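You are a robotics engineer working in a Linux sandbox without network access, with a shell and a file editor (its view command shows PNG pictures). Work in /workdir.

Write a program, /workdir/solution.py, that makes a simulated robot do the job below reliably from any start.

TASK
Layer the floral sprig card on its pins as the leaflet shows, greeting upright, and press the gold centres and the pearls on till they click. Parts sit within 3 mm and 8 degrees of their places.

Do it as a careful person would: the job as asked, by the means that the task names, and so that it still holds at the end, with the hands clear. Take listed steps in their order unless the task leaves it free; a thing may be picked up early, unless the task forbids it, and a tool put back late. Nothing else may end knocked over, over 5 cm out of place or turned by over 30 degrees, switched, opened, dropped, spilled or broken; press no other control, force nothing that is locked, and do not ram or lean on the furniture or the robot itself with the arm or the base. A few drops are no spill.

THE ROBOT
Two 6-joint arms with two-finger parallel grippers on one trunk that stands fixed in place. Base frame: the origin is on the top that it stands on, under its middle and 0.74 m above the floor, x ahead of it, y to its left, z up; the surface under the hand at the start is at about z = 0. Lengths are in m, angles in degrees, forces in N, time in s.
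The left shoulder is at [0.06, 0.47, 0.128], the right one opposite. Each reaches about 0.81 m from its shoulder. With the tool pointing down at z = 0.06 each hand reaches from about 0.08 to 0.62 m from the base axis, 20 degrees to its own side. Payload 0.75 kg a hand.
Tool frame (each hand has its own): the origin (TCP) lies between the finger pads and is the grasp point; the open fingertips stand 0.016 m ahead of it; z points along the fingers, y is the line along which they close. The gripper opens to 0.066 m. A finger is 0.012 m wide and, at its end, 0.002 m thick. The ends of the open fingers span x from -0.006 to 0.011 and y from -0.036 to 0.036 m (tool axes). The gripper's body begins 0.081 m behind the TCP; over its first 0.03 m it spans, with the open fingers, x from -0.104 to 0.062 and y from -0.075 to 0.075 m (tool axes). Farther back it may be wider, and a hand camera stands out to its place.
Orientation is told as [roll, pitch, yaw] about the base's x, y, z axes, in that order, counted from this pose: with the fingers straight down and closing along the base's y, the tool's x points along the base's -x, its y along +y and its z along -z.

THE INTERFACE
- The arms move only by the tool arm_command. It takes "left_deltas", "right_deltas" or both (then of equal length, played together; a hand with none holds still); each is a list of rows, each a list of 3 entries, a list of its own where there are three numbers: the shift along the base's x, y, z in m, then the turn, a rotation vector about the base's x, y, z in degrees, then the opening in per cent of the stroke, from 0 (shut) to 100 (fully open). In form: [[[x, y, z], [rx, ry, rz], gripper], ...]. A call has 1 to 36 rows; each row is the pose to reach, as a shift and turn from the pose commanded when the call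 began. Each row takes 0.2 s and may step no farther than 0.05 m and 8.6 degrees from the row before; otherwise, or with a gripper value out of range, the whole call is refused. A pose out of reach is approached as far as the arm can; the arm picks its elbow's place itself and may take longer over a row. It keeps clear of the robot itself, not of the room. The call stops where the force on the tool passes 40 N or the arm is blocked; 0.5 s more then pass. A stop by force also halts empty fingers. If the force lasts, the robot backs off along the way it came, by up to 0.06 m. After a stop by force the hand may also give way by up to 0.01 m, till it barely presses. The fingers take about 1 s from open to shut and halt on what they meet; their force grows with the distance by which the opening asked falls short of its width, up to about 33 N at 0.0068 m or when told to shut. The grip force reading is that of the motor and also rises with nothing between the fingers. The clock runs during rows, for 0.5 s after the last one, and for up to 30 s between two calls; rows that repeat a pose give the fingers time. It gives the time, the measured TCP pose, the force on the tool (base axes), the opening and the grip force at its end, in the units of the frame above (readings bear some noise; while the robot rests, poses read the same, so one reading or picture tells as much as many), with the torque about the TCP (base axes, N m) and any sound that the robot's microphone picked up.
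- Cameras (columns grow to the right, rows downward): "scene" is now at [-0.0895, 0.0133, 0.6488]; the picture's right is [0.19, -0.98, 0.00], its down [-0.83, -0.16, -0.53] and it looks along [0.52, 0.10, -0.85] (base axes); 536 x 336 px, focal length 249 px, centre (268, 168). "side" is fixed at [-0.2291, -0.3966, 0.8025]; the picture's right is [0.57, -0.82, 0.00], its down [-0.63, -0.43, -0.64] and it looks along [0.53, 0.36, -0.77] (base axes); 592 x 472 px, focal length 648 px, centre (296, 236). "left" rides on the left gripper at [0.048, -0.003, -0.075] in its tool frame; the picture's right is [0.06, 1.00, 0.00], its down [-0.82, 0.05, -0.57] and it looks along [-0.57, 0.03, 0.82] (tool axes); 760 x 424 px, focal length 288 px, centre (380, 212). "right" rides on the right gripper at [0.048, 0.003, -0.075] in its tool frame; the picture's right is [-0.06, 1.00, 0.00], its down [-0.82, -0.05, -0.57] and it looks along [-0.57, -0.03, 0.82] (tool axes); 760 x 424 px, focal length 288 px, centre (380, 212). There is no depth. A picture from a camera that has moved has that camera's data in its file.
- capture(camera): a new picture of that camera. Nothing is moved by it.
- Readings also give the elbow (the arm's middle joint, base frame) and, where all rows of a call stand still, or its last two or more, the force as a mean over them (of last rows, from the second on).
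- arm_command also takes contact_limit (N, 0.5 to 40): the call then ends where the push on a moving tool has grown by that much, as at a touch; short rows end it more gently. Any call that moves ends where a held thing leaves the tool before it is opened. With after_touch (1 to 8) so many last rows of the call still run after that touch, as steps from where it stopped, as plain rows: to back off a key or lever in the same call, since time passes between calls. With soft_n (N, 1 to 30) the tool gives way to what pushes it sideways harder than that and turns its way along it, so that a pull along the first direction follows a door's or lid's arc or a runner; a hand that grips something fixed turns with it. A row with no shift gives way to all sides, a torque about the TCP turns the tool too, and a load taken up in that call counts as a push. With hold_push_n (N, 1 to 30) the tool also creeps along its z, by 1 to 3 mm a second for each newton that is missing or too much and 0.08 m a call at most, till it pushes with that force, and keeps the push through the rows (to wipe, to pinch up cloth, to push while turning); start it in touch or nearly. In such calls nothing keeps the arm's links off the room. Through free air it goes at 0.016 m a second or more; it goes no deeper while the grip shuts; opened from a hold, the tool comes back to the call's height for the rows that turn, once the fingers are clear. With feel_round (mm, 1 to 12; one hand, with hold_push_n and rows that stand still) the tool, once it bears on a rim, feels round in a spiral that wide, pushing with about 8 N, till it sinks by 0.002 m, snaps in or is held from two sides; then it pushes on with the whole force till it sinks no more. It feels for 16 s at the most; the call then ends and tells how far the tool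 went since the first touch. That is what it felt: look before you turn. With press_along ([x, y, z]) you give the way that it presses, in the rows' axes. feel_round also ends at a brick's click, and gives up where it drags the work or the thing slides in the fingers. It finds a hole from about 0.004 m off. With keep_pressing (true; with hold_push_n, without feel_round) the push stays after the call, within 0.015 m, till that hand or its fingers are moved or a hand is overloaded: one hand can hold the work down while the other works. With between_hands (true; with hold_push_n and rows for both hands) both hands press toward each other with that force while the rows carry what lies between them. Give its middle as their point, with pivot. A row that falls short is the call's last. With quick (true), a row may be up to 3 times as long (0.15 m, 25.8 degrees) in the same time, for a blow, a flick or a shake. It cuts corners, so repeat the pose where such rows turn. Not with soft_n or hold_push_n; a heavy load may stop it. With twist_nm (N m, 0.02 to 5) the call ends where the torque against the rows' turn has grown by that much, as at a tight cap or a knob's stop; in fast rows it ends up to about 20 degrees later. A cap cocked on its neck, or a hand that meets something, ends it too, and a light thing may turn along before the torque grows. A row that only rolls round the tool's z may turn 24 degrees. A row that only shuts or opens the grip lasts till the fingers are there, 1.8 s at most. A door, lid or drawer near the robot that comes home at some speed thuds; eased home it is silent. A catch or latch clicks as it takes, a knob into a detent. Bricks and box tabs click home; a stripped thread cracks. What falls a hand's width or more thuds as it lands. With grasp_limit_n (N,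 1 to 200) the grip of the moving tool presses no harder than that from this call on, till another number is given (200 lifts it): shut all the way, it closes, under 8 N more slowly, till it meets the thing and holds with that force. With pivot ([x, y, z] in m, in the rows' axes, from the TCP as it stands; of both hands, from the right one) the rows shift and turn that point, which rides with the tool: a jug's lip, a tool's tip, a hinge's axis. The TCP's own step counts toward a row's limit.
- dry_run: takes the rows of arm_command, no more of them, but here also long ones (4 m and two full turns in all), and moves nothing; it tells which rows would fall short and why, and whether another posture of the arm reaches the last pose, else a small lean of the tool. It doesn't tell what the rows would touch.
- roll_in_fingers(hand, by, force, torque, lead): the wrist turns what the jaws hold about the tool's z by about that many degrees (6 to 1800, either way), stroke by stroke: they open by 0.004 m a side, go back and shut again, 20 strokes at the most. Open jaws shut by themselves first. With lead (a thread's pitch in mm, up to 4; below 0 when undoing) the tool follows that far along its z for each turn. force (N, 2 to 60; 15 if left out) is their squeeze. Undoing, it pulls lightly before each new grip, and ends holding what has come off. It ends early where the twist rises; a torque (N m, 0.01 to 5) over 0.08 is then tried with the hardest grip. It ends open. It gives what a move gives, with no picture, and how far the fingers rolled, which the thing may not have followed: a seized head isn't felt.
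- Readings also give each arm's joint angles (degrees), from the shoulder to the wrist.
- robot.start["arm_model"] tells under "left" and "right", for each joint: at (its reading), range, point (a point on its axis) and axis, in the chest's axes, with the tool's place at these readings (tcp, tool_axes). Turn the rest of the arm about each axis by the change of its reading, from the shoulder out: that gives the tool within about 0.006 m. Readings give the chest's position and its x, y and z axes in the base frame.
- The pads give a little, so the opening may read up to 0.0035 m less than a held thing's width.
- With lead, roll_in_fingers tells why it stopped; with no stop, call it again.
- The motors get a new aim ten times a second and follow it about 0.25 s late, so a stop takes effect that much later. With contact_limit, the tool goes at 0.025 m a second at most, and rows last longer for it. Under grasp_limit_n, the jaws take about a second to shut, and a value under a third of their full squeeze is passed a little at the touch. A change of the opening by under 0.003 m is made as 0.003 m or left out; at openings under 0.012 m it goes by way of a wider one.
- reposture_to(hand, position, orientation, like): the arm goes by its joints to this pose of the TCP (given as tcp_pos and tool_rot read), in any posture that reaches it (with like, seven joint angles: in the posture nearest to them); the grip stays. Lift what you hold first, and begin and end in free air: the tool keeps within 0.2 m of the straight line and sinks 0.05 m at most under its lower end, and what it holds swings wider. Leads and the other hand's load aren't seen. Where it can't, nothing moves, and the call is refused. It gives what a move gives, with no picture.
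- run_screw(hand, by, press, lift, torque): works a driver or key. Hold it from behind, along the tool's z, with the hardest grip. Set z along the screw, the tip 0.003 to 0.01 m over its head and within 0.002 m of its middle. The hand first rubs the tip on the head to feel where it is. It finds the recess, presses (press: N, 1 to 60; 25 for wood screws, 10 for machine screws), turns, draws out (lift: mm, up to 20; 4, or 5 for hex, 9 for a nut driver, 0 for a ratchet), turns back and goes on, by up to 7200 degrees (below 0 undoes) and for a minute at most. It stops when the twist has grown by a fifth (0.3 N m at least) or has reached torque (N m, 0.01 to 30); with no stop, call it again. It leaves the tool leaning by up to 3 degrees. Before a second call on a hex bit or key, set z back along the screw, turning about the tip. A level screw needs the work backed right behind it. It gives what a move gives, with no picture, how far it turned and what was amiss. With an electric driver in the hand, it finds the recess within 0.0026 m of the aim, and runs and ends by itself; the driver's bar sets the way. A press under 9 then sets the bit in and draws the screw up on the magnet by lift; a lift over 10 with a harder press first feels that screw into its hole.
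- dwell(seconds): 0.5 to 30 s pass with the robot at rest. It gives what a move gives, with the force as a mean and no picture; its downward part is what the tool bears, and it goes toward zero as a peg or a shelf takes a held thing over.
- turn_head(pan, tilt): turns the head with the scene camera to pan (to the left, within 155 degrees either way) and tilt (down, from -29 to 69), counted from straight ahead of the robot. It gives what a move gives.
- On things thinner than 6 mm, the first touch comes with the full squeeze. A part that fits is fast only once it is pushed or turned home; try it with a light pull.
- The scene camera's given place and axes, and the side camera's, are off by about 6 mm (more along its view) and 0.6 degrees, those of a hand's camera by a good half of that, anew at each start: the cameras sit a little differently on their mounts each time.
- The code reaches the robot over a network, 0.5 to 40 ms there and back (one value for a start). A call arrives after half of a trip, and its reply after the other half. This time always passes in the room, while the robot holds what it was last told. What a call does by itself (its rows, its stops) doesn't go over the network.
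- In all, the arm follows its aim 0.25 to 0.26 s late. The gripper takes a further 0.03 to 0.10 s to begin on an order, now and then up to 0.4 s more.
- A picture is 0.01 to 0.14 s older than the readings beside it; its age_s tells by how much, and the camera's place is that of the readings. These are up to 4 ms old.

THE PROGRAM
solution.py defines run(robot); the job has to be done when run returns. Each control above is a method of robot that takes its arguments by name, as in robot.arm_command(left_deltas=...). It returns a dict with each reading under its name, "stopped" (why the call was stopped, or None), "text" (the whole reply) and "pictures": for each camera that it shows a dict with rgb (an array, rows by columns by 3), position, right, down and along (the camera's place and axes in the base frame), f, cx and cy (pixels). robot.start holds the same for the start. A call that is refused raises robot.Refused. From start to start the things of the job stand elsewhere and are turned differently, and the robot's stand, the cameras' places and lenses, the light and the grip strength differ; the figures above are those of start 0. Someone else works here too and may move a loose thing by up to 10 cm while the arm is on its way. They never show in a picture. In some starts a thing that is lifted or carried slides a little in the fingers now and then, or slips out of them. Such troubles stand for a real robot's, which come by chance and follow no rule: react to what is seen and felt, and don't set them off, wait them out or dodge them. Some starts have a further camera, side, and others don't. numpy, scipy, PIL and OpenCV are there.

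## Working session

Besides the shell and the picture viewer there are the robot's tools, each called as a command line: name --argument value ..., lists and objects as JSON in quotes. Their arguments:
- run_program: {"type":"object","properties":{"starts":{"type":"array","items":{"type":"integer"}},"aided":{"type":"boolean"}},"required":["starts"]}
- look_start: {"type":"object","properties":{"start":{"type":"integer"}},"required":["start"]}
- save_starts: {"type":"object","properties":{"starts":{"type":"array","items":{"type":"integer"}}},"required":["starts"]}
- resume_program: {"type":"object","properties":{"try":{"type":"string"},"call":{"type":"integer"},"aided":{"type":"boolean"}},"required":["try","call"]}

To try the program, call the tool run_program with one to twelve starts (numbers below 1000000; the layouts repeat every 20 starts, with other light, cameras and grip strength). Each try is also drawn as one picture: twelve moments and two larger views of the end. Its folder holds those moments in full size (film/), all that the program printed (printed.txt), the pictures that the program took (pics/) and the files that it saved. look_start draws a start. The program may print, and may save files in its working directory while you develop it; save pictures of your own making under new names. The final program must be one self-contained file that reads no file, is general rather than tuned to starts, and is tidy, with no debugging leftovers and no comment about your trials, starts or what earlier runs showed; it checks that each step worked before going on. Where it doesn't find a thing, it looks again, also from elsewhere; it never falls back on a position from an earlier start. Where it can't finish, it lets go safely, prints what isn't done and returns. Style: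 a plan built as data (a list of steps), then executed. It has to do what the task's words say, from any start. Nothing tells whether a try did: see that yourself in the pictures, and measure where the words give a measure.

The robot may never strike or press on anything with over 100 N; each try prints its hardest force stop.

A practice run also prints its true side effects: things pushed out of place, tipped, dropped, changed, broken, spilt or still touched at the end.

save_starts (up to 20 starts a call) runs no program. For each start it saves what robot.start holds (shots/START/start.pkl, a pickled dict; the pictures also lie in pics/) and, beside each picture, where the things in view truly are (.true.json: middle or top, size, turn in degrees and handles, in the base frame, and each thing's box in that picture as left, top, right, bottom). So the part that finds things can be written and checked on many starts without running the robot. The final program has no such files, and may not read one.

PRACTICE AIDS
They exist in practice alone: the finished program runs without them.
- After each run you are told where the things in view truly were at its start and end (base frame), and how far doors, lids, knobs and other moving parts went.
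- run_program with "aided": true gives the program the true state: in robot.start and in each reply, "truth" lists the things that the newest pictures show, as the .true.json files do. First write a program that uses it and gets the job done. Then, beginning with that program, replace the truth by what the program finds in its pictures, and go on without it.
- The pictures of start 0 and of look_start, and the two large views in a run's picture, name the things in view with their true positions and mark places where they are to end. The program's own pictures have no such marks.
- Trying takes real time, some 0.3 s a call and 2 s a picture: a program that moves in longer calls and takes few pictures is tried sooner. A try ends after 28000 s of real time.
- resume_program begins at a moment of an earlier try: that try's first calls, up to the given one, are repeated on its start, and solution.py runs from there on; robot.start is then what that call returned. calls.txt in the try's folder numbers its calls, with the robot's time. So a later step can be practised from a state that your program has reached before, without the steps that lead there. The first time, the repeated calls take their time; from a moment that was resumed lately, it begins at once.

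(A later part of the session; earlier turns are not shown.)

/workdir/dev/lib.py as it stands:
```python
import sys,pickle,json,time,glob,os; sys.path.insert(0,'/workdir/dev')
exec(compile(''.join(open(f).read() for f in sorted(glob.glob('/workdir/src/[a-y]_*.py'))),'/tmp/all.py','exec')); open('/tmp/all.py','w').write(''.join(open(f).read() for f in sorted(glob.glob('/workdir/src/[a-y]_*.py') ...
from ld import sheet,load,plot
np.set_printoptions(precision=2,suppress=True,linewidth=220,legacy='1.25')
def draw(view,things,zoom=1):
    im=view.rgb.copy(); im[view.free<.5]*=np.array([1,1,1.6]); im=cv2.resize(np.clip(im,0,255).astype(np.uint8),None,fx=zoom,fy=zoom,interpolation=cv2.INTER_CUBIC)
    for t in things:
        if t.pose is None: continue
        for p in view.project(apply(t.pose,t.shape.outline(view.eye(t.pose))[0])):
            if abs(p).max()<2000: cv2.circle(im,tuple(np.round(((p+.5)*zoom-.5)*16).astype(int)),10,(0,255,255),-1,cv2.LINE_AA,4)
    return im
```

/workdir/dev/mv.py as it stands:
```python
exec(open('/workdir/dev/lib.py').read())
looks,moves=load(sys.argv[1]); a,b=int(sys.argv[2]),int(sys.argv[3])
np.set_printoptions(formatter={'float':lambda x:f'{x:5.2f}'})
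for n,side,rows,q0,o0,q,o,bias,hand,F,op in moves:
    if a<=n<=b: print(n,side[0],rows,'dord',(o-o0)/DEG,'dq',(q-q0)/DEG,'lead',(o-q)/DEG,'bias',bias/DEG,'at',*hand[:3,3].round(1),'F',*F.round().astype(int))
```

```bash
cd /workdir; ls /tmp/solution_063.py /tmp/src_v13 | head -3; grep -n "REVIEW\|STAGED\|staging\|review of\|crack\|squeezed\| grasp " runs/064_start300/log.txt | grep -v ": done" | cut -c1-210 | head -150
```

```text
/tmp/solution_063.py

/tmp/src_v13:
5:REVIEW lep True est -0.1 true 0.0 {'lep': 0.0, 'leo': 1.0, 'ley': 0.4, 'lap': 1.0, 'lao': 0.0, 'lay': 0.0, 'smp': 2.0, 'smo': -1.0, 'smy': 0.0}
10:REVIEW lap True est 1.4 true 1.0 {'lep': 0.0, 'leo': 1.0, 'ley': 0.4, 'lap': 1.0, 'lao': 0.0, 'lay': 0.0, 'smp': 2.0, 'smo': -1.0, 'smy': 0.0}
15:REVIEW smp True est 2.2 true 2.0 {'lep': 0.0, 'leo': 1.0, 'ley': 0.4, 'lap': 1.0, 'lao': 0.0, 'lay': 0.0, 'smp': 2.0, 'smo': -1.0, 'smy': 0.0}
20:REVIEW leo True est 0.9 true 1.0 {'lep': 0.0, 'leo': 1.0, 'ley': 0.4, 'lap': 1.0, 'lao': 0.0, 'lay': 0.0, 'smp': 2.0, 'smo': -1.0, 'smy': 0.0}
25:REVIEW lao True est -0.1 true 0.0 {'lep': 0.0, 'leo': 1.0, 'ley': 0.4, 'lap': 1.0, 'lao': 0.0, 'lay': 0.0, 'smp': 2.0, 'smo': -1.0, 'smy': 0.0}
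30:REVIEW smo True est -0.4 true -1.0 {'lep': 0.0, 'leo': 1.0, 'ley': 0.4, 'lap': 1.0, 'lao': 0.0, 'lay': 0.0, 'smp': 2.0, 'smo': -1.0, 'smy': 0.0}
35:REVIEW ley True est 0.4 true 0.4 {'lep': 0.0, 'leo': 1.0, 'ley': 0.4, 'lap': 1.0, 'lao': 0.0, 'lay': 0.0, 'smp': 2.0, 'smo': -1.0, 'smy': 0.0}
40:REVIEW lay True est -0.8 true 0.0 {'lep': 0.0, 'leo': 1.0, 'ley': 0.4, 'lap': 1.0, 'lao': 0.0, 'lay': 0.0, 'smp': 2.0, 'smo': -1.0, 'smy': 0.0}
45:REVIEW smy True est -0.2 true 0.0 {'lep': 0.0, 'leo': 1.0, 'ley': 0.4, 'lap': 1.0, 'lao': 0.0, 'lay': 0.0, 'smp': 2.0, 'smo': -1.0, 'smy': 0.0}
47: grasp large pink left at [-43.4   5.3  20.6] yaw -125 lean 0 width 43.5
53:  squeezed (12, 38.495289073197924) opening 38.6 pinch 0.8
57:STAGED lap -17.2 {'lep': 0.0, 'leo': 1.0, 'ley': 0.4, 'lap': -17.0, 'lao': 0.0, 'lay': 0.0, 'smp': -16.0, 'smo': -1.0, 'smy': 0.0}
58: grasp leaves 2 right at [ 2.4 20.7 19.1] yaw -97 lean 0 width 13.9
66:  squeezed (6, -52.16) opening 15.2 pinch 5.2
70:STAGED leo 22.5 {'lep': 0.0, 'leo': 22.0, 'ley': 0.4, 'lap': -17.0, 'lao': 22.0, 'lay': 0.0, 'smp': -16.0, 'smo': 21.0, 'smy': 0.0}
71: grasp large yellow right at [46.4  7.9 21.2] yaw 17 lean 6 width 33.2
79:  squeezed (7, -32.894548953777395) opening 30.8 pinch 6.1
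83:STAGED lay 16.1 {'lep': 0.0, 'leo': 22.0, 'ley': 0.4, 'lap': -17.0, 'lao': 22.0, 'lay': 16.0, 'smp': -16.0, 'smo': 21.0, 'smy': 10.0}
87:REVIEW lep True est 0.5 true 0.0 {'lep': 0.0, 'leo': 22.0, 'ley': 0.4, 'lap': -17.0, 'lao': 22.0, 'lay': 16.0, 'smp': -16.0, 'smo': 21.0, 'smy': 10.0}
92:REVIEW lap True est -16.5 true -17.0 {'lep': 0.0, 'leo': 22.0, 'ley': 0.4, 'lap': -17.0, 'lao': 22.0, 'lay': 16.0, 'smp': -16.0, 'smo': 21.0, 'smy': 10.0}
93: grasp large pink right at [-43.3   4.9  20.6] yaw -35 lean 0 width 43.5
102:  squeezed (12, 38.495289073197924) opening 37.4 pinch 0.9
107:REVIEW lap True est -12.3 true -12.0 {'lep': 1.0, 'leo': 22.0, 'ley': 0.4, 'lap': -12.0, 'lao': 22.0, 'lay': 16.0, 'smp': -11.0, 'smo': 22.0, 'smy': 10.0}
108: grasp large pink left at [-43.4   4.8  20.5] yaw -174 lean 0 width 43.5
116:  squeezed (12, 38.495289073197924) opening 37.4 pinch 1.6
121:REVIEW lap True est 16.3 true 16.0 {'lep': 13.0, 'leo': 22.0, 'ley': 0.4, 'lap': 16.0, 'lao': 22.0, 'lay': 16.0, 'smp': 17.0, 'smo': 21.0, 'smy': 10.0}
122: grasp large pink right at [-42.8   5.7  20.6] yaw 70 lean 0 width 43.5
132:  squeezed (12, 38.495289073197924) opening 37.4 pinch 0.4
137:REVIEW lap True est 6.0 true 6.0 {'lep': 11.0, 'leo': 22.0, 'ley': 0.4, 'lap': 6.0, 'lao': 22.0, 'lay': 17.0, 'smp': 4.0, 'smo': 22.0, 'smy': 10.0}
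138: grasp large pink right at [-43.    5.1  20.2] yaw -12 lean 0 width 43.5
144:  squeezed (12, 38.495289073197924) opening 37.1 pinch 1.2
149:REVIEW lap True est -0.1 true 0.0 {'lep': 11.0, 'leo': 22.0, 'ley': 0.4, 'lap': 0.0, 'lao': 22.0, 'lay': 16.0, 'smp': -1.0, 'smo': 21.0, 'smy': 10.0}
154:REVIEW smp True est -1.1 true -1.0 {'lep': 11.0, 'leo': 22.0, 'ley': 0.4, 'lap': 0.0, 'lao': 22.0, 'lay': 16.0, 'smp': -1.0, 'smo': 21.0, 'smy': 10.0}
159:REVIEW leo True est 21.9 true 22.0 {'lep': 11.0, 'leo': 22.0, 'ley': 0.4, 'lap': 0.0, 'lao': 22.0, 'lay': 16.0, 'smp': -1.0, 'smo': 21.0, 'smy': 10.0}
160: grasp leaves 2 right at [ 2.1 20.7 19.4] yaw -76 lean 0 width 13.9
165:  squeezed (6, -52.16) opening 13.7 pinch 3.8
167:review of leaves (orange pin): the right arm was stopped: stopped in row 8 (right hand): the held thing left the tool; the commanded pose is now the measured one
174:REVIEW leo True est -17.8 true -18.0 {'lep': 11.0, 'leo': -18.0, 'ley': 0.4, 'lap': 0.0, 'lao': -15.0, 'lay': 16.0, 'smp': -1.0, 'smo': -15.0, 'smy': 10.0}
175: grasp leaves 2 left at [ 1.8 20.4 19. ] yaw -116 lean 6 width 13.9
179:review of leaves (orange pin): it is not where it was
186:REVIEW leo True est -17.7 true -18.0 {'lep': 11.0, 'leo': -18.0, 'ley': 0.4, 'lap': 0.0, 'lao': -15.0, 'lay': 16.0, 'smp': -1.0, 'smo': -15.0, 'smy': 10.0}
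187: grasp leaves 2 left at [ 1.9 20.6 18.6] yaw -116 lean 6 width 13.9
191:review of leaves (orange pin): it is not where it was
198:REVIEW leo True est -17.6 true -18.0 {'lep': 11.0, 'leo': -18.0, 'ley': 0.4, 'lap': 0.0, 'lao': -15.0, 'lay': 16.0, 'smp': -1.0, 'smo': -15.0, 'smy': 10.0}
199: grasp leaves 2 left at [ 1.9 20.5 18.5] yaw -116 lean 6 width 13.9
203:review of leaves (orange pin): it is not where it was
210:REVIEW leo True est -17.7 true -18.0 {'lep': 11.0, 'leo': -18.0, 'ley': 0.4, 'lap': 0.0, 'lao': -15.0, 'lay': 16.0, 'smp': -1.0, 'smo': -15.0, 'smy': 10.0}
211: grasp leaves 2 left at [ 1.9 20.5 18.5] yaw -116 lean 0 width 13.9
217:review of leaves (orange pin): something is in the way
224:REVIEW leo True est -17.4 true -18.0 {'lep': 8.0, 'leo': -18.0, 'ley': 0.4, 'lap': -4.0, 'lao': -15.0, 'lay': 16.0, 'smp': -7.0, 'smo': -15.0, 'smy': 10.0}
225:review of leaves (orange pin): it may sit askew
230:REVIEW lao True est -15.2 true -15.0 {'lep': 8.0, 'leo': -18.0, 'ley': 0.4, 'lap': -4.0, 'lao': -15.0, 'lay': 16.0, 'smp': -7.0, 'smo': -15.0, 'smy': 10.0}
231: grasp large orange right at [ 2.4 21.1 21. ] yaw -15 lean 0 width 37.8
238:  squeezed (12, 32.76805474312101) opening 32.0 pinch 1.1
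243:REVIEW lao True est -9.6 true -10.0 {'lep': 8.0, 'leo': -17.0, 'ley': 0.4, 'lap': -4.0, 'lao': -10.0, 'lay': 17.0, 'smp': -6.0, 'smo': -13.0, 'smy': 10.0}
244: grasp large orange left at [ 1.6 20.9 21.4] yaw -153 lean 6 width 37.8
250:  squeezed (12, 32.76805474312101) opening 32.4 pinch 1.4
255:REVIEW lao True est 1.0 true 1.0 {'lep': 7.0, 'leo': -17.0, 'ley': 0.4, 'lap': -4.0, 'lao': 1.0, 'lay': 16.0, 'smp': -7.0, 'smo': -8.0, 'smy': 10.0}
260:REVIEW smo True est -8.4 true -8.0 {'lep': 7.0, 'leo': -17.0, 'ley': 0.4, 'lap': -4.0, 'lao': 1.0, 'lay': 16.0, 'smp': -7.0, 'smo': -8.0, 'smy': 10.0}
261: grasp small orange right at [ 2.  21.4 25.9] yaw -44 lean 0 width 27.2
269:  squeezed (6, -38.86554043277683) opening 25.7 pinch 4.7
274:REVIEW smo True est -0.2 true 0.0 {'lep': 8.0, 'leo': -17.0, 'ley': 0.4, 'lap': -4.0, 'lao': 1.0, 'lay': 17.0, 'smp': -6.0, 'smo': 0.0, 'smy': 10.0}
279:REVIEW ley True est 0.7 true 0.4 {'lep': 8.0, 'leo': -17.0, 'ley': 0.4, 'lap': -4.0, 'lao': 1.0, 'lay': 17.0, 'smp': -6.0, 'smo': 0.0, 'smy': 10.0}
284:REVIEW lay True est 16.4 true 17.0 {'lep': 8.0, 'leo': -17.0, 'ley': 0.4, 'lap': -4.0, 'lao': 1.0, 'lay': 17.0, 'smp': -6.0, 'smo': 0.0, 'smy': 10.0}
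285: grasp large yellow right at [45.4  7.8 21.5] yaw -2 lean 0 width 33.2
293:  squeezed (7, -32.894548953777395) opening 30.8 pinch 5.5
298:REVIEW lay True est -0.4 true 0.0 {'lep': 7.0, 'leo': -17.0, 'ley': 0.4, 'lap': -4.0, 'lao': 1.0, 'lay': 0.0, 'smp': -7.0, 'smo': 0.0, 'smy': -8.0}
303:REVIEW smy True est 17.7 true -8.0 {'lep': 7.0, 'leo': -17.0, 'ley': 0.4, 'lap': -4.0, 'lao': 1.0, 'lay': 0.0, 'smp': -7.0, 'smo': 0.0, 'smy': -8.0}
304: grasp small yellow right at [46.6  7.6 26.5] yaw -36 lean 0 width 23.9
309:  squeezed (6, -42.23475192562918) opening 23.0 pinch 3.8
314:REVIEW smy True est -3.1 true -2.0 {'lep': 7.0, 'leo': -17.0, 'ley': 2.4, 'lap': -4.0, 'lao': 1.0, 'lay': 2.0, 'smp': -7.0, 'smo': 0.0, 'smy': -2.0}
316: grasp small pink left at [-43.2   5.   24.4] yaw -165 lean 12 width 31.4
321:  squeezed (6, -34.71017959159227) opening 29.3 pinch 3.5
325:STAGED smp -20.2 {'lep': 6.0, 'leo': -17.0, 'ley': 2.4, 'lap': -6.0, 'lao': 1.0, 'lay': 2.0, 'smp': -20.0, 'smo': 0.0, 'smy': -2.0}
326: grasp small orange right at [ 1.3 21.1 25.4] yaw 0 lean 6 width 27.2
331:  squeezed (6, -38.86554043277684) opening 25.4 pinch 6.2
335:STAGED smo -11.9 {'lep': 6.0, 'leo': -21.0, 'ley': 2.4, 'lap': -6.0, 'lao': -1.0, 'lay': 2.0, 'smp': -20.0, 'smo': -12.0, 'smy': -2.0}
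336: grasp large yellow right at [45.8  8.4 21.3] yaw -18 lean 0 width 33.2
343:  squeezed (7, -32.894548953777395) opening 30.8 pinch 4.6
347:STAGED lay 20.4 {'lep': 6.0, 'leo': -21.0, 'ley': 4.4, 'lap': -5.0, 'lao': -1.0, 'lay': 20.0, 'smp': -19.0, 'smo': -12.0, 'smy': 5.0}
351:REVIEW lep True est 6.3 true 6.0 {'lep': 6.0, 'leo': -21.0, 'ley': 4.4, 'lap': -5.0, 'lao': -1.0, 'lay': 20.0, 'smp': -19.0, 'smo': -12.0, 'smy': 5.0}
352: grasp leaves 3 left at [-43.    5.1  19.6] yaw -66 lean 18 width 13.9
358:  squeezed (6, -52.16) opening 0.0 pinch 20.4
359:review of leaves (pink pin): the fingers missed it, or tipped it
366:REVIEW lep True est 6.9 true 6.0 {'lep': 6.0, 'leo': -21.0, 'ley': 3.4, 'lap': -6.0, 'lao': -2.0, 'lay': 19.0, 'smp': -20.0, 'smo': -12.0, 'smy': 5.0}
367: grasp leaves 3 left at [-42.8   5.1  19.2] yaw -65 lean 18 width 13.9
372:  squeezed (6, -52.16) opening 0.0 pinch 4.0
373:review of leaves (pink pin): the fingers missed it, or tipped it
380:REVIEW lep True est 5.7 true 5.0 {'lep': 5.0, 'leo': -21.0, 'ley': 3.4, 'lap': -6.0, 'lao': -2.0, 'lay': 19.0, 'smp': -20.0, 'smo': -12.0, 'smy': 5.0}
381: grasp leaves 3 left at [-42.8   4.6  18.7] yaw -66 lean 18 width 13.9
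387:  squeezed (6, -52.16) opening 0.0 pinch 21.3
388:review of leaves (pink pin): the fingers missed it, or tipped it
395:REVIEW lep True est -1.4 true -2.0 {'lep': -2.0, 'leo': -21.0, 'ley': 3.4, 'lap': -14.0, 'lao': -1.0, 'lay': 19.0, 'smp': -28.0, 'smo': -12.0, 'smy': 5.0}
400:REVIEW lap True est -13.9 true -14.0 {'lep': -2.0, 'leo': -21.0, 'ley': 3.4, 'lap': -14.0, 'lao': -1.0, 'lay': 19.0, 'smp': -28.0, 'smo': -12.0, 'smy': 5.0}
401: grasp large pink right at [-41.8   5.3  17.6] yaw -32 lean 0 width 43.5
407:  squeezed (12, 38.495289073197924) opening 38.2 pinch 0.6
412:REVIEW lap True est 5.1 true 5.0 {'lep': 10.0, 'leo': -21.0, 'ley': 3.4, 'lap': 5.0, 'lao': -1.0, 'lay': 19.0, 'smp': -18.0, 'smo': -12.0, 'smy': 5.0}
413: grasp large pink left at [-42.8   4.5  17.9] yaw -157 lean 0 width 43.5
419:  squeezed (12, 38.495289073197924) opening 38.2 pinch 2.9
424:REVIEW lap True est -1.4 true -2.0 {'lep': 10.0, 'leo': -21.0, 'ley': 3.4, 'lap': -2.0, 'lao': -2.0, 'lay': 19.0, 'smp': -35.0, 'smo': -12.0, 'smy': 5.0}
429:REVIEW smp True est -34.6 true -35.0 {'lep': 10.0, 'leo': -21.0, 'ley': 3.4, 'lap': -2.0, 'lao': -2.0, 'lay': 19.0, 'smp': -35.0, 'smo': -12.0, 'smy': 5.0}
430: grasp small pink left at [-43.    5.4  23.7] yaw 163 lean 0 width 31.4
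436:  squeezed (6, -34.71017959159227) opening 29.3 pinch 3.9
441:REVIEW smp True est -0.1 true 0.0 {'lep': 11.0, 'leo': -21.0, 'ley': 3.4, 'lap': -1.0, 'lao': -1.0, 'lay': 19.0, 'smp': 0.0, 'smo': -12.0, 'smy': 5.0}
447:REVIEW leo True est -20.9 true -21.0 {'lep': 11.0, 'leo': -21.0, 'ley': 3.4, 'lap': -1.0, 'lao': -1.0, 'lay': 19.0, 'smp': 0.0, 'smo': -12.0, 'smy': 5.0}
448: grasp leaves 2 left at [ 2.5 21.2 18.9] yaw -119 lean 6 width 13.9
456:  squeezed (6, -52.16) opening 12.9 pinch 5.9
458:review of leaves (orange pin): the left arm was stopped: stopped in row 10 (left hand): the held thing left the tool; the commanded pose is now the measured one
465:REVIEW leo True est 6.4 true 6.0 {'lep': 11.0, 'leo': 6.0, 'ley': 3.4, 'lap': 0.0, 'lao': 26.0, 'lay': 20.0, 'smp': 0.0, 'smo': 15.0, 'smy': 6.0}
466: grasp leaves 2 right at [ 2.1 20.4 18.8] yaw 88 lean 18 width 13.9
474:  squeezed (6, -52.16) opening 0.4 pinch 0.5
475:review of leaves (orange pin): the fingers missed it, or tipped it
482:REVIEW leo True est 3.2 true 3.0 {'lep': 11.0, 'leo': 3.0, 'ley': 3.4, 'lap': -1.0, 'lao': 22.0, 'lay': 19.0, 'smp': -1.0, 'smo': 11.0, 'smy': 6.0}
487:REVIEW lao True est 22.1 true 22.0 {'lep': 11.0, 'leo': 3.0, 'ley': 3.4, 'lap': -1.0, 'lao': 22.0, 'lay': 19.0, 'smp': -1.0, 'smo': 11.0, 'smy': 6.0}
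488: grasp large orange left at [ 2.1 21.1 20.9] yaw 166 lean 0 width 37.8
497:  squeezed (12, 32.76805474312101) opening 32.0 pinch 1.0
502:REVIEW lao True est -2.1 true -2.0 {'lep': 10.0, 'leo': 1.0, 'ley': 3.4, 'lap': -1.0, 'lao': -2.0, 'lay': 19.0, 'smp': -1.0, 'smo': -7.0, 'smy': 6.0}
507:REVIEW smo True est -6.8 true -7.0 {'lep': 10.0, 'leo': 1.0, 'ley': 3.4, 'lap': -1.0, 'lao': -2.0, 'lay': 19.0, 'smp': -1.0, 'smo': -7.0, 'smy': 6.0}
508: grasp small orange left at [ 2.  21.2 26.6] yaw -151 lean 0 width 27.2
515:  squeezed (6, -38.86554043277684) opening 17.5 pinch 3.5
516:review of small orange (orange pin): the fingers missed it, or tipped it
523:REVIEW smo True est -7.1 true -7.0 {'lep': 11.0, 'leo': -2.0, 'ley': 3.4, 'lap': -1.0, 'lao': -10.0, 'lay': 19.0, 'smp': -1.0, 'smo': -7.0, 'smy': 6.0}
524: grasp small orange right at [ 1.7 21.  26.2] yaw -43 lean 0 width 27.2
529:  squeezed (6, -38.86554043277683) opening 25.4 pinch 6.0
534:REVIEW smo True est -1.4 true -2.0 {'lep': 11.0, 'leo': -2.0, 'ley': 3.4, 'lap': -1.0, 'lao': -10.0, 'lay': 19.0, 'smp': -1.0, 'smo': -2.0, 'smy': 6.0}
539:REVIEW ley True est 3.5 true 3.4 {'lep': 11.0, 'leo': -2.0, 'ley': 3.4, 'lap': -1.0, 'lao': -10.0, 'lay': 19.0, 'smp': -1.0, 'smo': -2.0, 'smy': 6.0}
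544:REVIEW lay True est 19.1 true 19.0 {'lep': 11.0, 'leo': -2.0, 'ley': 3.4, 'lap': -1.0, 'lao': -10.0, 'lay': 19.0, 'smp': -1.0, 'smo': -2.0, 'smy': 6.0}
545: grasp large yellow right at [46.4  7.8 21.4] yaw 1 lean 0 width 33.2
551:  squeezed (7, -32.894548953777395) opening 30.8 pinch 5.6
556:REVIEW lay True est -0.5 true 0.0 {'lep': 11.0, 'leo': -2.0, 'ley': -2.6, 'lap': -1.0, 'lao': -10.0, 'lay': 0.0, 'smp': -1.0, 'smo': -2.0, 'smy': -17.0}
561:REVIEW smy True est -4.1 true -17.0 {'lep': 11.0, 'leo': -2.0, 'ley': -2.6, 'lap': -1.0, 'lao': -10.0, 'lay': 0.0, 'smp': -1.0, 'smo': -2.0, 'smy': -17.0}
```

```bash
cd /workdir; sed -n '46,57p;88,175p' runs/064_start300/log.txt | grep -v "CHECKPOINT\|PLACED" | cut -c1-200; grep -n "call [0-9]* \[" runs/064_start300/log.txt | cut -c1-250 | head -20
```

```text
 grasp large pink left at [-43.4   5.3  20.6] yaw -125 lean 0 width 43.5
  look 9 call 634 l at [-45.   7.  59.] innov [0.13 0.19 0.01] hits 999 / 1164
   examine large pink True 106 111 moved [ 0.2  0.2 -0.3] to [-42.9   5.7  20.4] [ 1.  -0.8  1.3]
  look 10 call 637 l at [-43.   6.  28.] innov [0.37 0.07 0.01] hits 884 / 1029
  settle True xy [1.5 0.5] z [-4.4  0.7] rot [ 0.1 -0.5  0. ] F [-5. -2.  2.]
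   call 639 ['stopped in row 4 (left hand): the held thing left the tool; the commanded pose is now the measured one']
  squeezed (12, 38.495289073197924) opening 38.6 pinch 0.8
  settle True xy [0.7] z [-0.7] rot [ 0.4  0.1 -0.3] F [ 2.  1. -0.]
  settle False xy [0.  2.4 0.7 0.6 0.7 0.8] z [ 6.  -4.1 -4.3 -4.4 -4.  -4. ] rot [-0.1  0.6  0. ] F [-4. -1.  3.]
  look 11 call 651 l at [-36.   8.  73.] innov [-0.43 -0.52  0.03] hits 1144 / 1410
STAGED lap -17.2 {'lep': 0.0, 'leo': 1.0, 'ley': 0.4, 'lap': -17.0, 'lao': 0.0, 'lay': 0.0, 'smp': -16.0, 'smo': -1.0, 'smy': 0.0}
  look 19 call 696 r at [-53.  -4.  66.] innov [-0.16 -0.13  0.13] hits 559 / 826
   examine large pink True 112 121 moved [ 0.1 -0.5  0. ] to [-43.3   4.9  20.6] [  0.2   0.  -16.5]
REVIEW lap True est -16.5 true -17.0 {'lep': 0.0, 'leo': 22.0, 'ley': 0.4, 'lap': -17.0, 'lao': 22.0, 'lay': 16.0, 'smp': -16.0, 'smo': 21.0, 'smy': 10.0}
 grasp large pink right at [-43.3   4.9  20.6] yaw -35 lean 0 width 43.5
  look 20 call 698 r at [-42.   7.  61.] innov [ 0.17 -0.13  0.16] hits 699 / 993
   examine large pink True 110 120 moved [ 0.  -0.   0.1] to [-43.4   5.1  20.7] [  0.1   0.  -16.5]
  look 21 call 701 r at [-42.   5.  28.] innov [-0.02  0.1  -0.1 ] hits 607 / 937
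  settle False xy [1.2 2.4] z [-4.   1.4] rot [1.  1.3 0.4] F [12. -3.  1.]
  settle False xy [2.4 1.4] z [ 1.4 -0.4] rot [0.9 1.  0.3] F [-5.  1. -5.]
  settle False xy [1.4 0.6] z [-0.4 -2.1] rot [0.6 1.1 0.1] F [ 0. -0. -4.]
  settle True xy [0.6 0.9] z [-2.1  0.9] rot [0.6 1.1 0.2] F [12. -4.  1.]
   call 706 ['stopped in row 4 (right hand): the held thing left the tool; the commanded pose is now the measured one']
  squeezed (12, 38.495289073197924) opening 37.4 pinch 0.9
  settle False xy [4.5 4.  1.7 3.8 1. ] z [-7.4 -7.8 -7.5 -7.9 -6.4] rot [ 1.3 -0.2  0.3] F [14. -5.  0.]
  settle False xy [0.  3.3 2.2 1.6 1.3 1.8] z [  6.  -10.1 -10.6  -9.6  -8.6  -8.7] rot [ 0.4 -1.6  0.5] F [ 1. -1.  2.]
  look 22 call 724 r at [-51.  -2.  69.] innov [0.56 0.34 0.08] hits 566 / 846
   examine large pink True 115 119 moved [ 0.1 -0.3 -0.2] to [-43.4   4.8  20.5] [ -0.2   0.1 -12.3]
REVIEW lap True est -12.3 true -12.0 {'lep': 1.0, 'leo': 22.0, 'ley': 0.4, 'lap': -12.0, 'lao': 22.0, 'lay': 16.0, 'smp': -11.0, 'smo': 22.0, 'smy': 10.0}
 grasp large pink left at [-43.4   4.8  20.5] yaw -174 lean 0 width 43.5
  look 23 call 727 l at [-43.   4.  58.] innov [ 0.32  0.31 -0.15] hits 943 / 1548
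   examine large pink True 110 115 moved [-0.  0.  0.] to [-43.    5.1  20.9] [  0.6  -0.2 -12.1]
  look 24 call 730 l at [-42.   5.  30.] innov [ 0.52  0.03 -0.19] hits 785 / 1336
  settle False xy [1.3 0.8] z [-5.6  1.5] rot [ 0.3 -0.4  0.1] F [-2. -0.  2.]
  settle False xy [0.8 0.9] z [1.5 0.4] rot [ 0.1 -0.3  0.3] F [11.  3. -4.]
  settle True xy [0.9 0.4] z [ 0.4 -0.4] rot [ 0.2 -0.7  0.3] F [-1. -0. -3.]
   call 734 ['stopped in row 4 (left hand): the held thing left the tool; the commanded pose is now the measured one']
  squeezed (12, 38.495289073197924) opening 37.4 pinch 1.6
  settle False xy [3.4 1.6 0.9 0.7 0.9] z [-4.8 -5.1 -5.3 -4.3 -3.4] rot [-1.4 -0.9  0. ] F [-6. -2.  3.]
  settle True xy [0.  3.8 1.1 0.7 0.7] z [ 6.  -6.5 -5.4 -3.3 -1.4] rot [-0.3  0.3  0. ] F [-11.  -3.   0.]
  look 25 call 751 l at [-31.   8.  67.] innov [-0.64 -0.73  0.2 ] hits 818 / 1596
   examine large pink True 112 118 moved [ 0.1  0.6 -0.3] to [-42.8   5.7  20.6] [-0.1 -0.5 16.3]
REVIEW lap True est 16.3 true 16.0 {'lep': 13.0, 'leo': 22.0, 'ley': 0.4, 'lap': 16.0, 'lao': 22.0, 'lay': 16.0, 'smp': 17.0, 'smo': 21.0, 'smy': 10.0}
 grasp large pink right at [-42.8   5.7  20.6] yaw 70 lean 0 width 43.5
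  look 26 call 754 r at [-48.   5.  63.] innov [-0.51 -0.91  0.02] hits 761 / 1200
   examine large pink True 109 116 moved [-0.  -0.1 -0.2] to [-43.1   5.4  20.4] [-0.2 -0.4 16.6]
  look 27 call 757 r at [-46.   6.  29.] innov [ 0.02 -0.3   0.28] hits 588 / 1085
  settle False xy [1.8 2.3] z [-5.4  1.5] rot [-1.1  0.1 -0.3] F [11. -3.  1.]
  settle False xy [2.3 1.6] z [1.5 0.4] rot [-0.8  0.  -0.2] F [-7.  2. -5.]
  settle False xy [1.6 2.2] z [0.4 0.2] rot [-0.7 -0.3 -0.2] F [-7.  2. -2.]
  settle True xy [2.2 0.3] z [0.2 0.7] rot [-0.6  0.3 -0.2] F [-6.  2. -2.]
   call 762 ['stopped in row 4 (right hand): the held thing left the tool; the commanded pose is now the measured one']
   call 764 ['stopped in row 1 (right hand): the held thing left the tool; the commanded pose is now the measured one']
  squeezed (12, 38.495289073197924) opening 37.4 pinch 0.4
  settle False xy [1.5 1.4 1.2 0.4 0.3] z [-7.1 -7.3 -7.4 -7.2 -6.8] rot [-0.   0.2  0.2] F [ 8. -3.  2.]
  settle False xy [0.  2.3 1.3 0.2 1.8 0.6] z [ 6.  -8.2 -8.6 -7.8 -6.7 -4.4] rot [0.1 0.5 0.2] F [16. -6. -1.]
  look 28 call 782 r at [-51.  -3.  69.] innov [ 0.21 -0.81 -0.41] hits 556 / 835
   examine large pink True 111 112 moved [ 0.2 -0.2 -0.2] to [-43.    5.1  20.2] [-0.  -0.1  6. ]
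REVIEW lap True est 6.0 true 6.0 {'lep': 11.0, 'leo': 22.0, 'ley': 0.4, 'lap': 6.0, 'lao': 22.0, 'lay': 17.0, 'smp': 4.0, 'smo': 22.0, 'smy': 10.0}
 grasp large pink right at [-43.    5.1  20.2] yaw -12 lean 0 width 43.5
  look 29 call 784 r at [-41.   6.  55.] innov [ 0.51 -0.2   0.32] hits 615 / 949
   examine large pink True 108 112 moved [-0. -0.  0.] to [-43.3   5.2  20.3] [-0.3  0.7  6.1]
  look 30 call 787 r at [-43.   7.  32.] innov [ 0.23 -0.17 -0.02] hits 536 / 821
  settle True xy [0.3 0.6] z [-8.1 -0.7] rot [0.4 0.2 0.1] F [-6.  2.  3.]
   call 789 ['stopped in row 4 (right hand): the held thing left the tool; the commanded pose is now the measured one']
  squeezed (12, 38.495289073197924) opening 37.1 pinch 1.2
  settle False xy [1.2 2.4 1.5 1.6 0.8] z [-9.6 -9.2 -8.1 -7.8 -5.6] rot [0.9 0.3 0.2] F [15. -5.  1.]
  settle True xy [0.  2.3 1.7 1.4 0.9 1.5] z [ 6.  -6.1 -6.3 -4.2 -3.2 -1.9] rot [0.6 0.5 0. ] F [0. 0. 2.]
  look 31 call 806 r at [-51.  -3.  67.] innov [0.24 0.99 0.49] hits 610 / 811
   examine large pink True 109 111 moved [-0.1 -0.3  0.1] to [-43.4   4.6  20.7] [-0.  -0.  -0.1]
REVIEW lap True est -0.1 true 0.0 {'lep': 11.0, 'leo': 22.0, 'ley': 0.4, 'lap': 0.0, 'lao': 22.0, 'lay': 16.0, 'smp': -1.0, 'smo': 21.0, 'smy': 10.0}
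  look 32 call 808 r at [-53.  -4.  67.] innov [ 0.08 -0.11 -0.32] hits 616 / 797
   examine small pink True 49 65 moved [ 0.  -0.1 -0.2] to [-43.3   4.9  24.7] [ -0.7   0.7 -37.1]
REVIEW smp True est -1.1 true -1.0 {'lep': 11.0, 'leo': 22.0, 'ley': 0.4, 'lap': 0.0, 'lao': 22.0, 'lay': 16.0, 'smp': -1.0, 'smo': 21.0, 'smy': 10.0}
  look 33 call 810 r at [-9. 18. 66.] innov [0.46 0.29 0.29] hits 840 / 1216
   examine leaves 2 True 43 54 moved [-0.2 -0.   0.4] to [ 2.1 20.7 19.4] [ -2.2   0.6 -76.2]
REVIEW leo True est 21.9 true 22.0 {'lep': 11.0, 'leo': 22.0, 'ley': 0.4, 'lap': 0.0, 'lao': 22.0, 'lay': 16.0, 'smp': -1.0, 'smo': 21.0, 'smy': 10.0}
 grasp leaves 2 right at [ 2.1 20.7 19.4] yaw -76 lean 0 width 13.9
  look 34 call 812 r at [-4. 51. 54.] innov [ 0.22  0.35 -0.33] hits 526 / 832
   examine leaves 2 True 20 23 moved [-0.2 -0.   0. ] to [ 1.8 20.6 19.3] [ -2.5  -0.7 -76.3]
  look 35 call 815 r at [-6. 48. 24.] innov [0.2  0.05 0.1 ] hits 445 / 785
  settle True xy [2.2 0.5] z [-5.5  0.2] rot [ 0.5 -0.   0. ] F [-3.  3.  4.]
  squeezed (6, -52.16) opening 13.7 pinch 3.8
   call 819 ['stopped in row 8 (right hand): the held thing left the tool; the commanded pose is now the measured one']
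review of leaves (orange pin): the right arm was stopped: stopped in row 8 (right hand): the held thing left the tool; the commanded pose is now the measured one
  TROUBLE truth []
  settle False xy [0.  3.7 2.5 1.1 1.9 0.7 0.5 1.5 0.6 1.6 0.7] z [23.9 12.4  1.1 -2.7 -3.2 -3.6 -4.4 -5.4 -5.2 -4.7 -3.1] rot [ 0.3  0.1 -0.2] F [13. -7. -0.]
  look 36 call 833 r at [-1. 32. 66.] innov [0.28 0.2  0.07] hits 691 / 1074
   examine leaves 2 True 45 49 moved [-0.  -0.2 -0.2] to [ 1.8 20.4 19. ] [ 1.9  0.3 64.2]
REVIEW leo True est -17.8 true -18.0 {'lep': 11.0, 'leo': -18.0, 'ley': 0.4, 'lap': 0.0, 'lao': -15.0, 'lay': 16.0, 'smp': -1.0, 'smo': -15.0, 'smy': 10.0}
 grasp leaves 2 left at [ 1.8 20.4 19. ] yaw -116 lean 6 width 13.9
52:   call 639 ['stopped in row 4 (left hand): the held thing left the tool; the commanded pose is now the measured one']
101:   call 706 ['stopped in row 4 (right hand): the held thing left the tool; the commanded pose is now the measured one']
115:   call 734 ['stopped in row 4 (left hand): the held thing left the tool; the commanded pose is now the measured one']
130:   call 762 ['stopped in row 4 (right hand): the held thing left the tool; the commanded pose is now the measured one']
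131:   call 764 ['stopped in row 1 (right hand): the held thing left the tool; the commanded pose is now the measured one']
143:   call 789 ['stopped in row 4 (right hand): the held thing left the tool; the commanded pose is now the measured one']
166:   call 819 ['stopped in row 8 (right hand): the held thing left the tool; the commanded pose is now the measured one']
237:   call 911 ['stopped in row 4 (right hand): the held thing left the tool; the commanded pose is now the measured one']
249:   call 937 ['stopped in row 1 (left hand): the held thing left the tool; the commanded pose is now the measured one']
406:   call 1153 ['stopped in row 4 (right hand): the held thing left the tool; the commanded pose is now the measured one']
418:   call 1181 ['stopped in row 1 (left hand): the held thing left the tool; the commanded pose is now the measured one']
457:   call 1230 ['stopped in row 10 (left hand): the held thing left the tool; the commanded pose is now the measured one']
495:   call 1276 ['stopped in row 3 (left hand): the held thing left the tool; the commanded pose is now the measured one']
496:   call 1277 ['stopped in row 2 (left hand): the held thing left the tool; the commanded pose is now the measured one']
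```

```bash
cd /workdir; sed -n '352,430p' runs/064_start300/log.txt | grep -v "CHECKPOINT\|PLACED" | cut -c1-170; cat /tmp/mv.py
```

```text
 grasp leaves 3 left at [-43.    5.1  19.6] yaw -66 lean 18 width 13.9
  look 79 call 1079 l at [-56.  33.  52.] innov [0.54 0.36 0.35] hits 584 / 926
   examine leaves 3 True 35 39 moved [ 0.  -0.  -0.2] to [-43.    4.8  19.3] [ -0.1   0.3 -65.9]
  look 80 call 1082 l at [-55.  32.  23.] innov [ 0.02 -0.3  -0.04] hits 423 / 679
  settle False xy [1.1 1.3] z [-4.6 -0.2] rot [ 0.1 -0.5  0. ] F [-3. -2.  5.]
  settle True xy [1.3 0.7] z [-0.2 -0.1] rot [-0.2 -0.4  0.3] F [2. 1. 3.]
  squeezed (6, -52.16) opening 0.0 pinch 20.4
review of leaves (pink pin): the fingers missed it, or tipped it
  TROUBLE truth []
  settle True xy [0.  0.5 1.6 0.6 0.4 0.9 0.5 1.4] z [25.8 22.1 20.1 16.9 11.7  7.3  4.   2.5] rot [-0.5  1.2  0.1] F [ 5.  3. -6.]
  look 81 call 1099 l at [-41.  17.  65.] innov [-0.76  0.47 -0.31] hits 604 / 1103
   examine leaves 3 True 42 45 moved [ 0.1  0.2 -0.2] to [-42.8   5.1  19.2] [  0.6   0.3 -65.1]
REVIEW lep True est 6.9 true 6.0 {'lep': 6.0, 'leo': -21.0, 'ley': 3.4, 'lap': -6.0, 'lao': -2.0, 'lay': 19.0, 'smp': -20.0, 'smo': -12.0, 'smy': 5.0}
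 grasp leaves 3 left at [-42.8   5.1  19.2] yaw -65 lean 18 width 13.9
  look 82 call 1101 l at [-56.  34.  52.] innov [-0.76  0.19  0.08] hits 533 / 852
   examine leaves 3 True 33 35 moved [ 0.  -0.  -0.1] to [-42.5   5.   19.1] [  0.6   0.3 -65.4]
  look 83 call 1104 l at [-56.  34.  22.] innov [-0.69  0.25 -0.3 ] hits 402 / 658
  settle True xy [0.9 0.5] z [-3.6  0.1] rot [ 0.4 -0.3 -0.2] F [-5. -3.  4.]
  squeezed (6, -52.16) opening 0.0 pinch 4.0
review of leaves (pink pin): the fingers missed it, or tipped it
  TROUBLE truth []
  settle True xy [0.  0.4 1.1 0.4 0.4 1.1 0.7 0.6] z [25.7 22.4 20.2 16.1 12.2  9.9  5.2  0.5] rot [-0.8  1.6  0.1] F [10.  5. -6.]
  look 84 call 1120 l at [-39.  18.  65.] innov [-0.09 -0.19  0.12] hits 686 / 1107
   examine leaves 3 True 42 45 moved [ 0.  -0.2 -0.2] to [-42.8   4.6  18.7] [ -1.7   0.6 -66.3]
REVIEW lep True est 5.7 true 5.0 {'lep': 5.0, 'leo': -21.0, 'ley': 3.4, 'lap': -6.0, 'lao': -2.0, 'lay': 19.0, 'smp': -20.0, 'smo': -12.0, 'smy': 5.0}
 grasp leaves 3 left at [-42.8   4.6  18.7] yaw -66 lean 18 width 13.9
  look 85 call 1122 l at [-55.  34.  53.] innov [-0.51  0.43 -0.07] hits 596 / 862
   examine leaves 3 True 34 35 moved [ 0. -0.  0.] to [-42.8   4.4  19. ] [ -1.7  -0.1 -66.6]
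  look 86 call 1125 l at [-55.  33.  23.] innov [-0.45  0.18  0.13] hits 423 / 671
  settle False xy [0.7 1.1] z [-4.9 -0.8] rot [ 0.6 -0.1 -0.4] F [-7. -4.  4.]
  settle True xy [1.1 0.7] z [-0.8 -0.8] rot [ 0.6 -0.2 -0.3] F [-1.  1.  5.]
  squeezed (6, -52.16) opening 0.0 pinch 21.3
review of leaves (pink pin): the fingers missed it, or tipped it
  TROUBLE truth []
  settle True xy [0.  0.1 0.6 0.5 0.5 1.5 0.1 0.2] z [25.7 22.7 18.8 15.5 13.  11.2  6.1  2.1] rot [-0.9  1.3  0.3] F [ 9.  6. -5.]
  look 87 call 1142 l at [-40.  16.  65.] innov [ 0.11 -0.22 -0.11] hits 633 / 1123
   examine leaves 3 True 39 44 moved [ 0.1  0.4 -0.1] to [-42.8   4.8  19. ] [ -1.9  -0.  -73.4]
REVIEW lep True est -1.4 true -2.0 {'lep': -2.0, 'leo': -21.0, 'ley': 3.4, 'lap': -14.0, 'lao': -1.0, 'lay': 19.0, 'smp': -28.0, 'smo': -12.0, 'smy': 5.0}
  look 88 call 1144 l at [-39.  16.  65.] innov [ 0.03 -0.11  0.04] hits 693 / 1136
   examine large pink True 105 114 moved [ 0.3  0.5 -2.5] to [-41.8   5.3  17.6] [  0.8  -1.7 -13.9]
REVIEW lap True est -13.9 true -14.0 {'lep': -2.0, 'leo': -21.0, 'ley': 3.4, 'lap': -14.0, 'lao': -1.0, 'lay': 19.0, 'smp': -28.0, 'smo': -12.0, 'smy': 5.0}
 grasp large pink right at [-41.8   5.3  17.6] yaw -32 lean 0 width 43.5
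  look 89 call 1148 r at [-43.   7.  62.] innov [-0.49  0.64 -0.15] hits 772 / 961
   examine large pink True 105 110 moved [ 0.1 -0.1  0.3] to [-42.1   5.   18.4] [ -0.5  -1.9 -13.4]
  look 90 call 1151 r at [-41.   6.  28.] innov [-0.27  0.    0.03] hits 671 / 872
  settle True xy [1.1 0.2] z [-5.6 -0. ] rot [ 0.8 -0.2 -0.1] F [14. -5. -1.]
   call 1153 ['stopped in row 4 (right hand): the held thing left the tool; the commanded pose is now the measured one']
  squeezed (12, 38.495289073197924) opening 38.2 pinch 0.6
  settle False xy [5.3 4.7 3.2 5.  3.6] z [-10.7  -9.3  -6.1  -4.9  -4. ] rot [ 2.2 -0.7 -0.3] F [ 7. -2.  1.]
  settle False xy [0.  4.8 3.4 3.  3.  3.4] z [ 6.  -9.4 -8.4 -6.8 -4.9 -3.9] rot [ 1.  -0.6 -0.1] F [ 3. -2.  3.]
  look 91 call 1172 r at [-53.  -0.  69.] innov [0.46 0.26 0.09] hits 554 / 792
   examine large pink True 109 110 moved [-0.5 -0.6 -0.6] to [-42.8   4.5  17.9] [-1.1 -1.4  5.1]
REVIEW lap True est 5.1 true 5.0 {'lep': 10.0, 'leo': -21.0, 'ley': 3.4, 'lap': 5.0, 'lao': -1.0, 'lay': 19.0, 'smp': -18.0, 'smo': -12.0, 'smy': 5.0}
 grasp large pink left at [-42.8   4.5  17.9] yaw -157 lean 0 width 43.5
  look 92 call 1175 l at [-40.   1.  57.] innov [ 0.7   0.27 -0.24] hits 879 / 1375
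   examine large pink True 108 111 moved [-0.1  0.1  0.1] to [-42.2   5.   18.2] [ 1.  -0.   4.9]
  look 93 call 1178 l at [-42.   4.  27.] innov [0.28 0.01 0.26] hits 769 / 1189
  settle True xy [0.5 0.8] z [-5.5 -0.3] rot [-0.1 -0.1  0.3] F [-3. -1.  5.]
   call 1181 ['stopped in row 1 (left hand): the held thing left the tool; the commanded pose is now the measured one']
  squeezed (12, 38.495289073197924) opening 38.2 pinch 2.9
  settle False xy [2.4 1.  0.5 0.3 0.2] z [-4.7 -4.7 -4.2 -2.  -2. ] rot [ 0.2  0.  -0.1] F [-10.  -3.   2.]
  settle True xy [0.  2.2 0.2] z [ 6.  -3.2 -1.2] rot [-0.   0.3  0.1] F [-9. -3.  1.]
  look 94 call 1196 l at [-32.   7.  64.] innov [ 0.07 -0.07  0.02] hits 936 / 1418
   examine large pink True 108 110 moved [-0.1  0.1 -0.3] to [-42.3   5.2  17.9] [ 0.7  0.4 -1.4]
REVIEW lap True est -1.4 true -2.0 {'lep': 10.0, 'leo': -21.0, 'ley': 3.4, 'lap': -2.0, 'lao': -2.0, 'lay': 19.0, 'smp': -35.0, 'smo': -12.0, 'smy': 5.0}
  look 95 call 1198 l at [-31.   9.  65.] innov [ 0.07 -0.02 -0.06] hits 924 / 1406
   examine small pink True 48 65 moved [ 0.1  0.4 -0.7] to [-43.    5.4  23.7] [ 1.6 -0.5  1.4]
REVIEW smp True est -34.6 true -35.0 {'lep': 10.0, 'leo': -21.0, 'ley': 3.4, 'lap': -2.0, 'lao': -2.0, 'lay': 19.0, 'smp': -35.0, 'smo': -12.0, 'smy': 5.0}
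 grasp small pink left at [-43.    5.4  23.7] yaw 163 lean 0 width 31.4
import pickle,sys,numpy as np
np.set_printoptions(precision=1,suppress=True,linewidth=200)
looks,moves=pickle.load(open(sys.argv[1]+'/data.pkl','rb'))
for m in moves:
    if int(sys.argv[2])<=m[0]<=int(sys.argv[3]): print(m[0],m[1],m[2],'q',np.degrees(m[5]),'ord-q',np.degrees(m[6]-m[5]),'hand',m[8][:3,3],'z',m[8][:3,2].round(2)*100,'F',m[9],round(m[10],1))
d=pickle.load(open(sys.argv[1]+'/ck_29.pkl','rb')); print(np.degrees(d['arms']['left']['chain']['range']))
```

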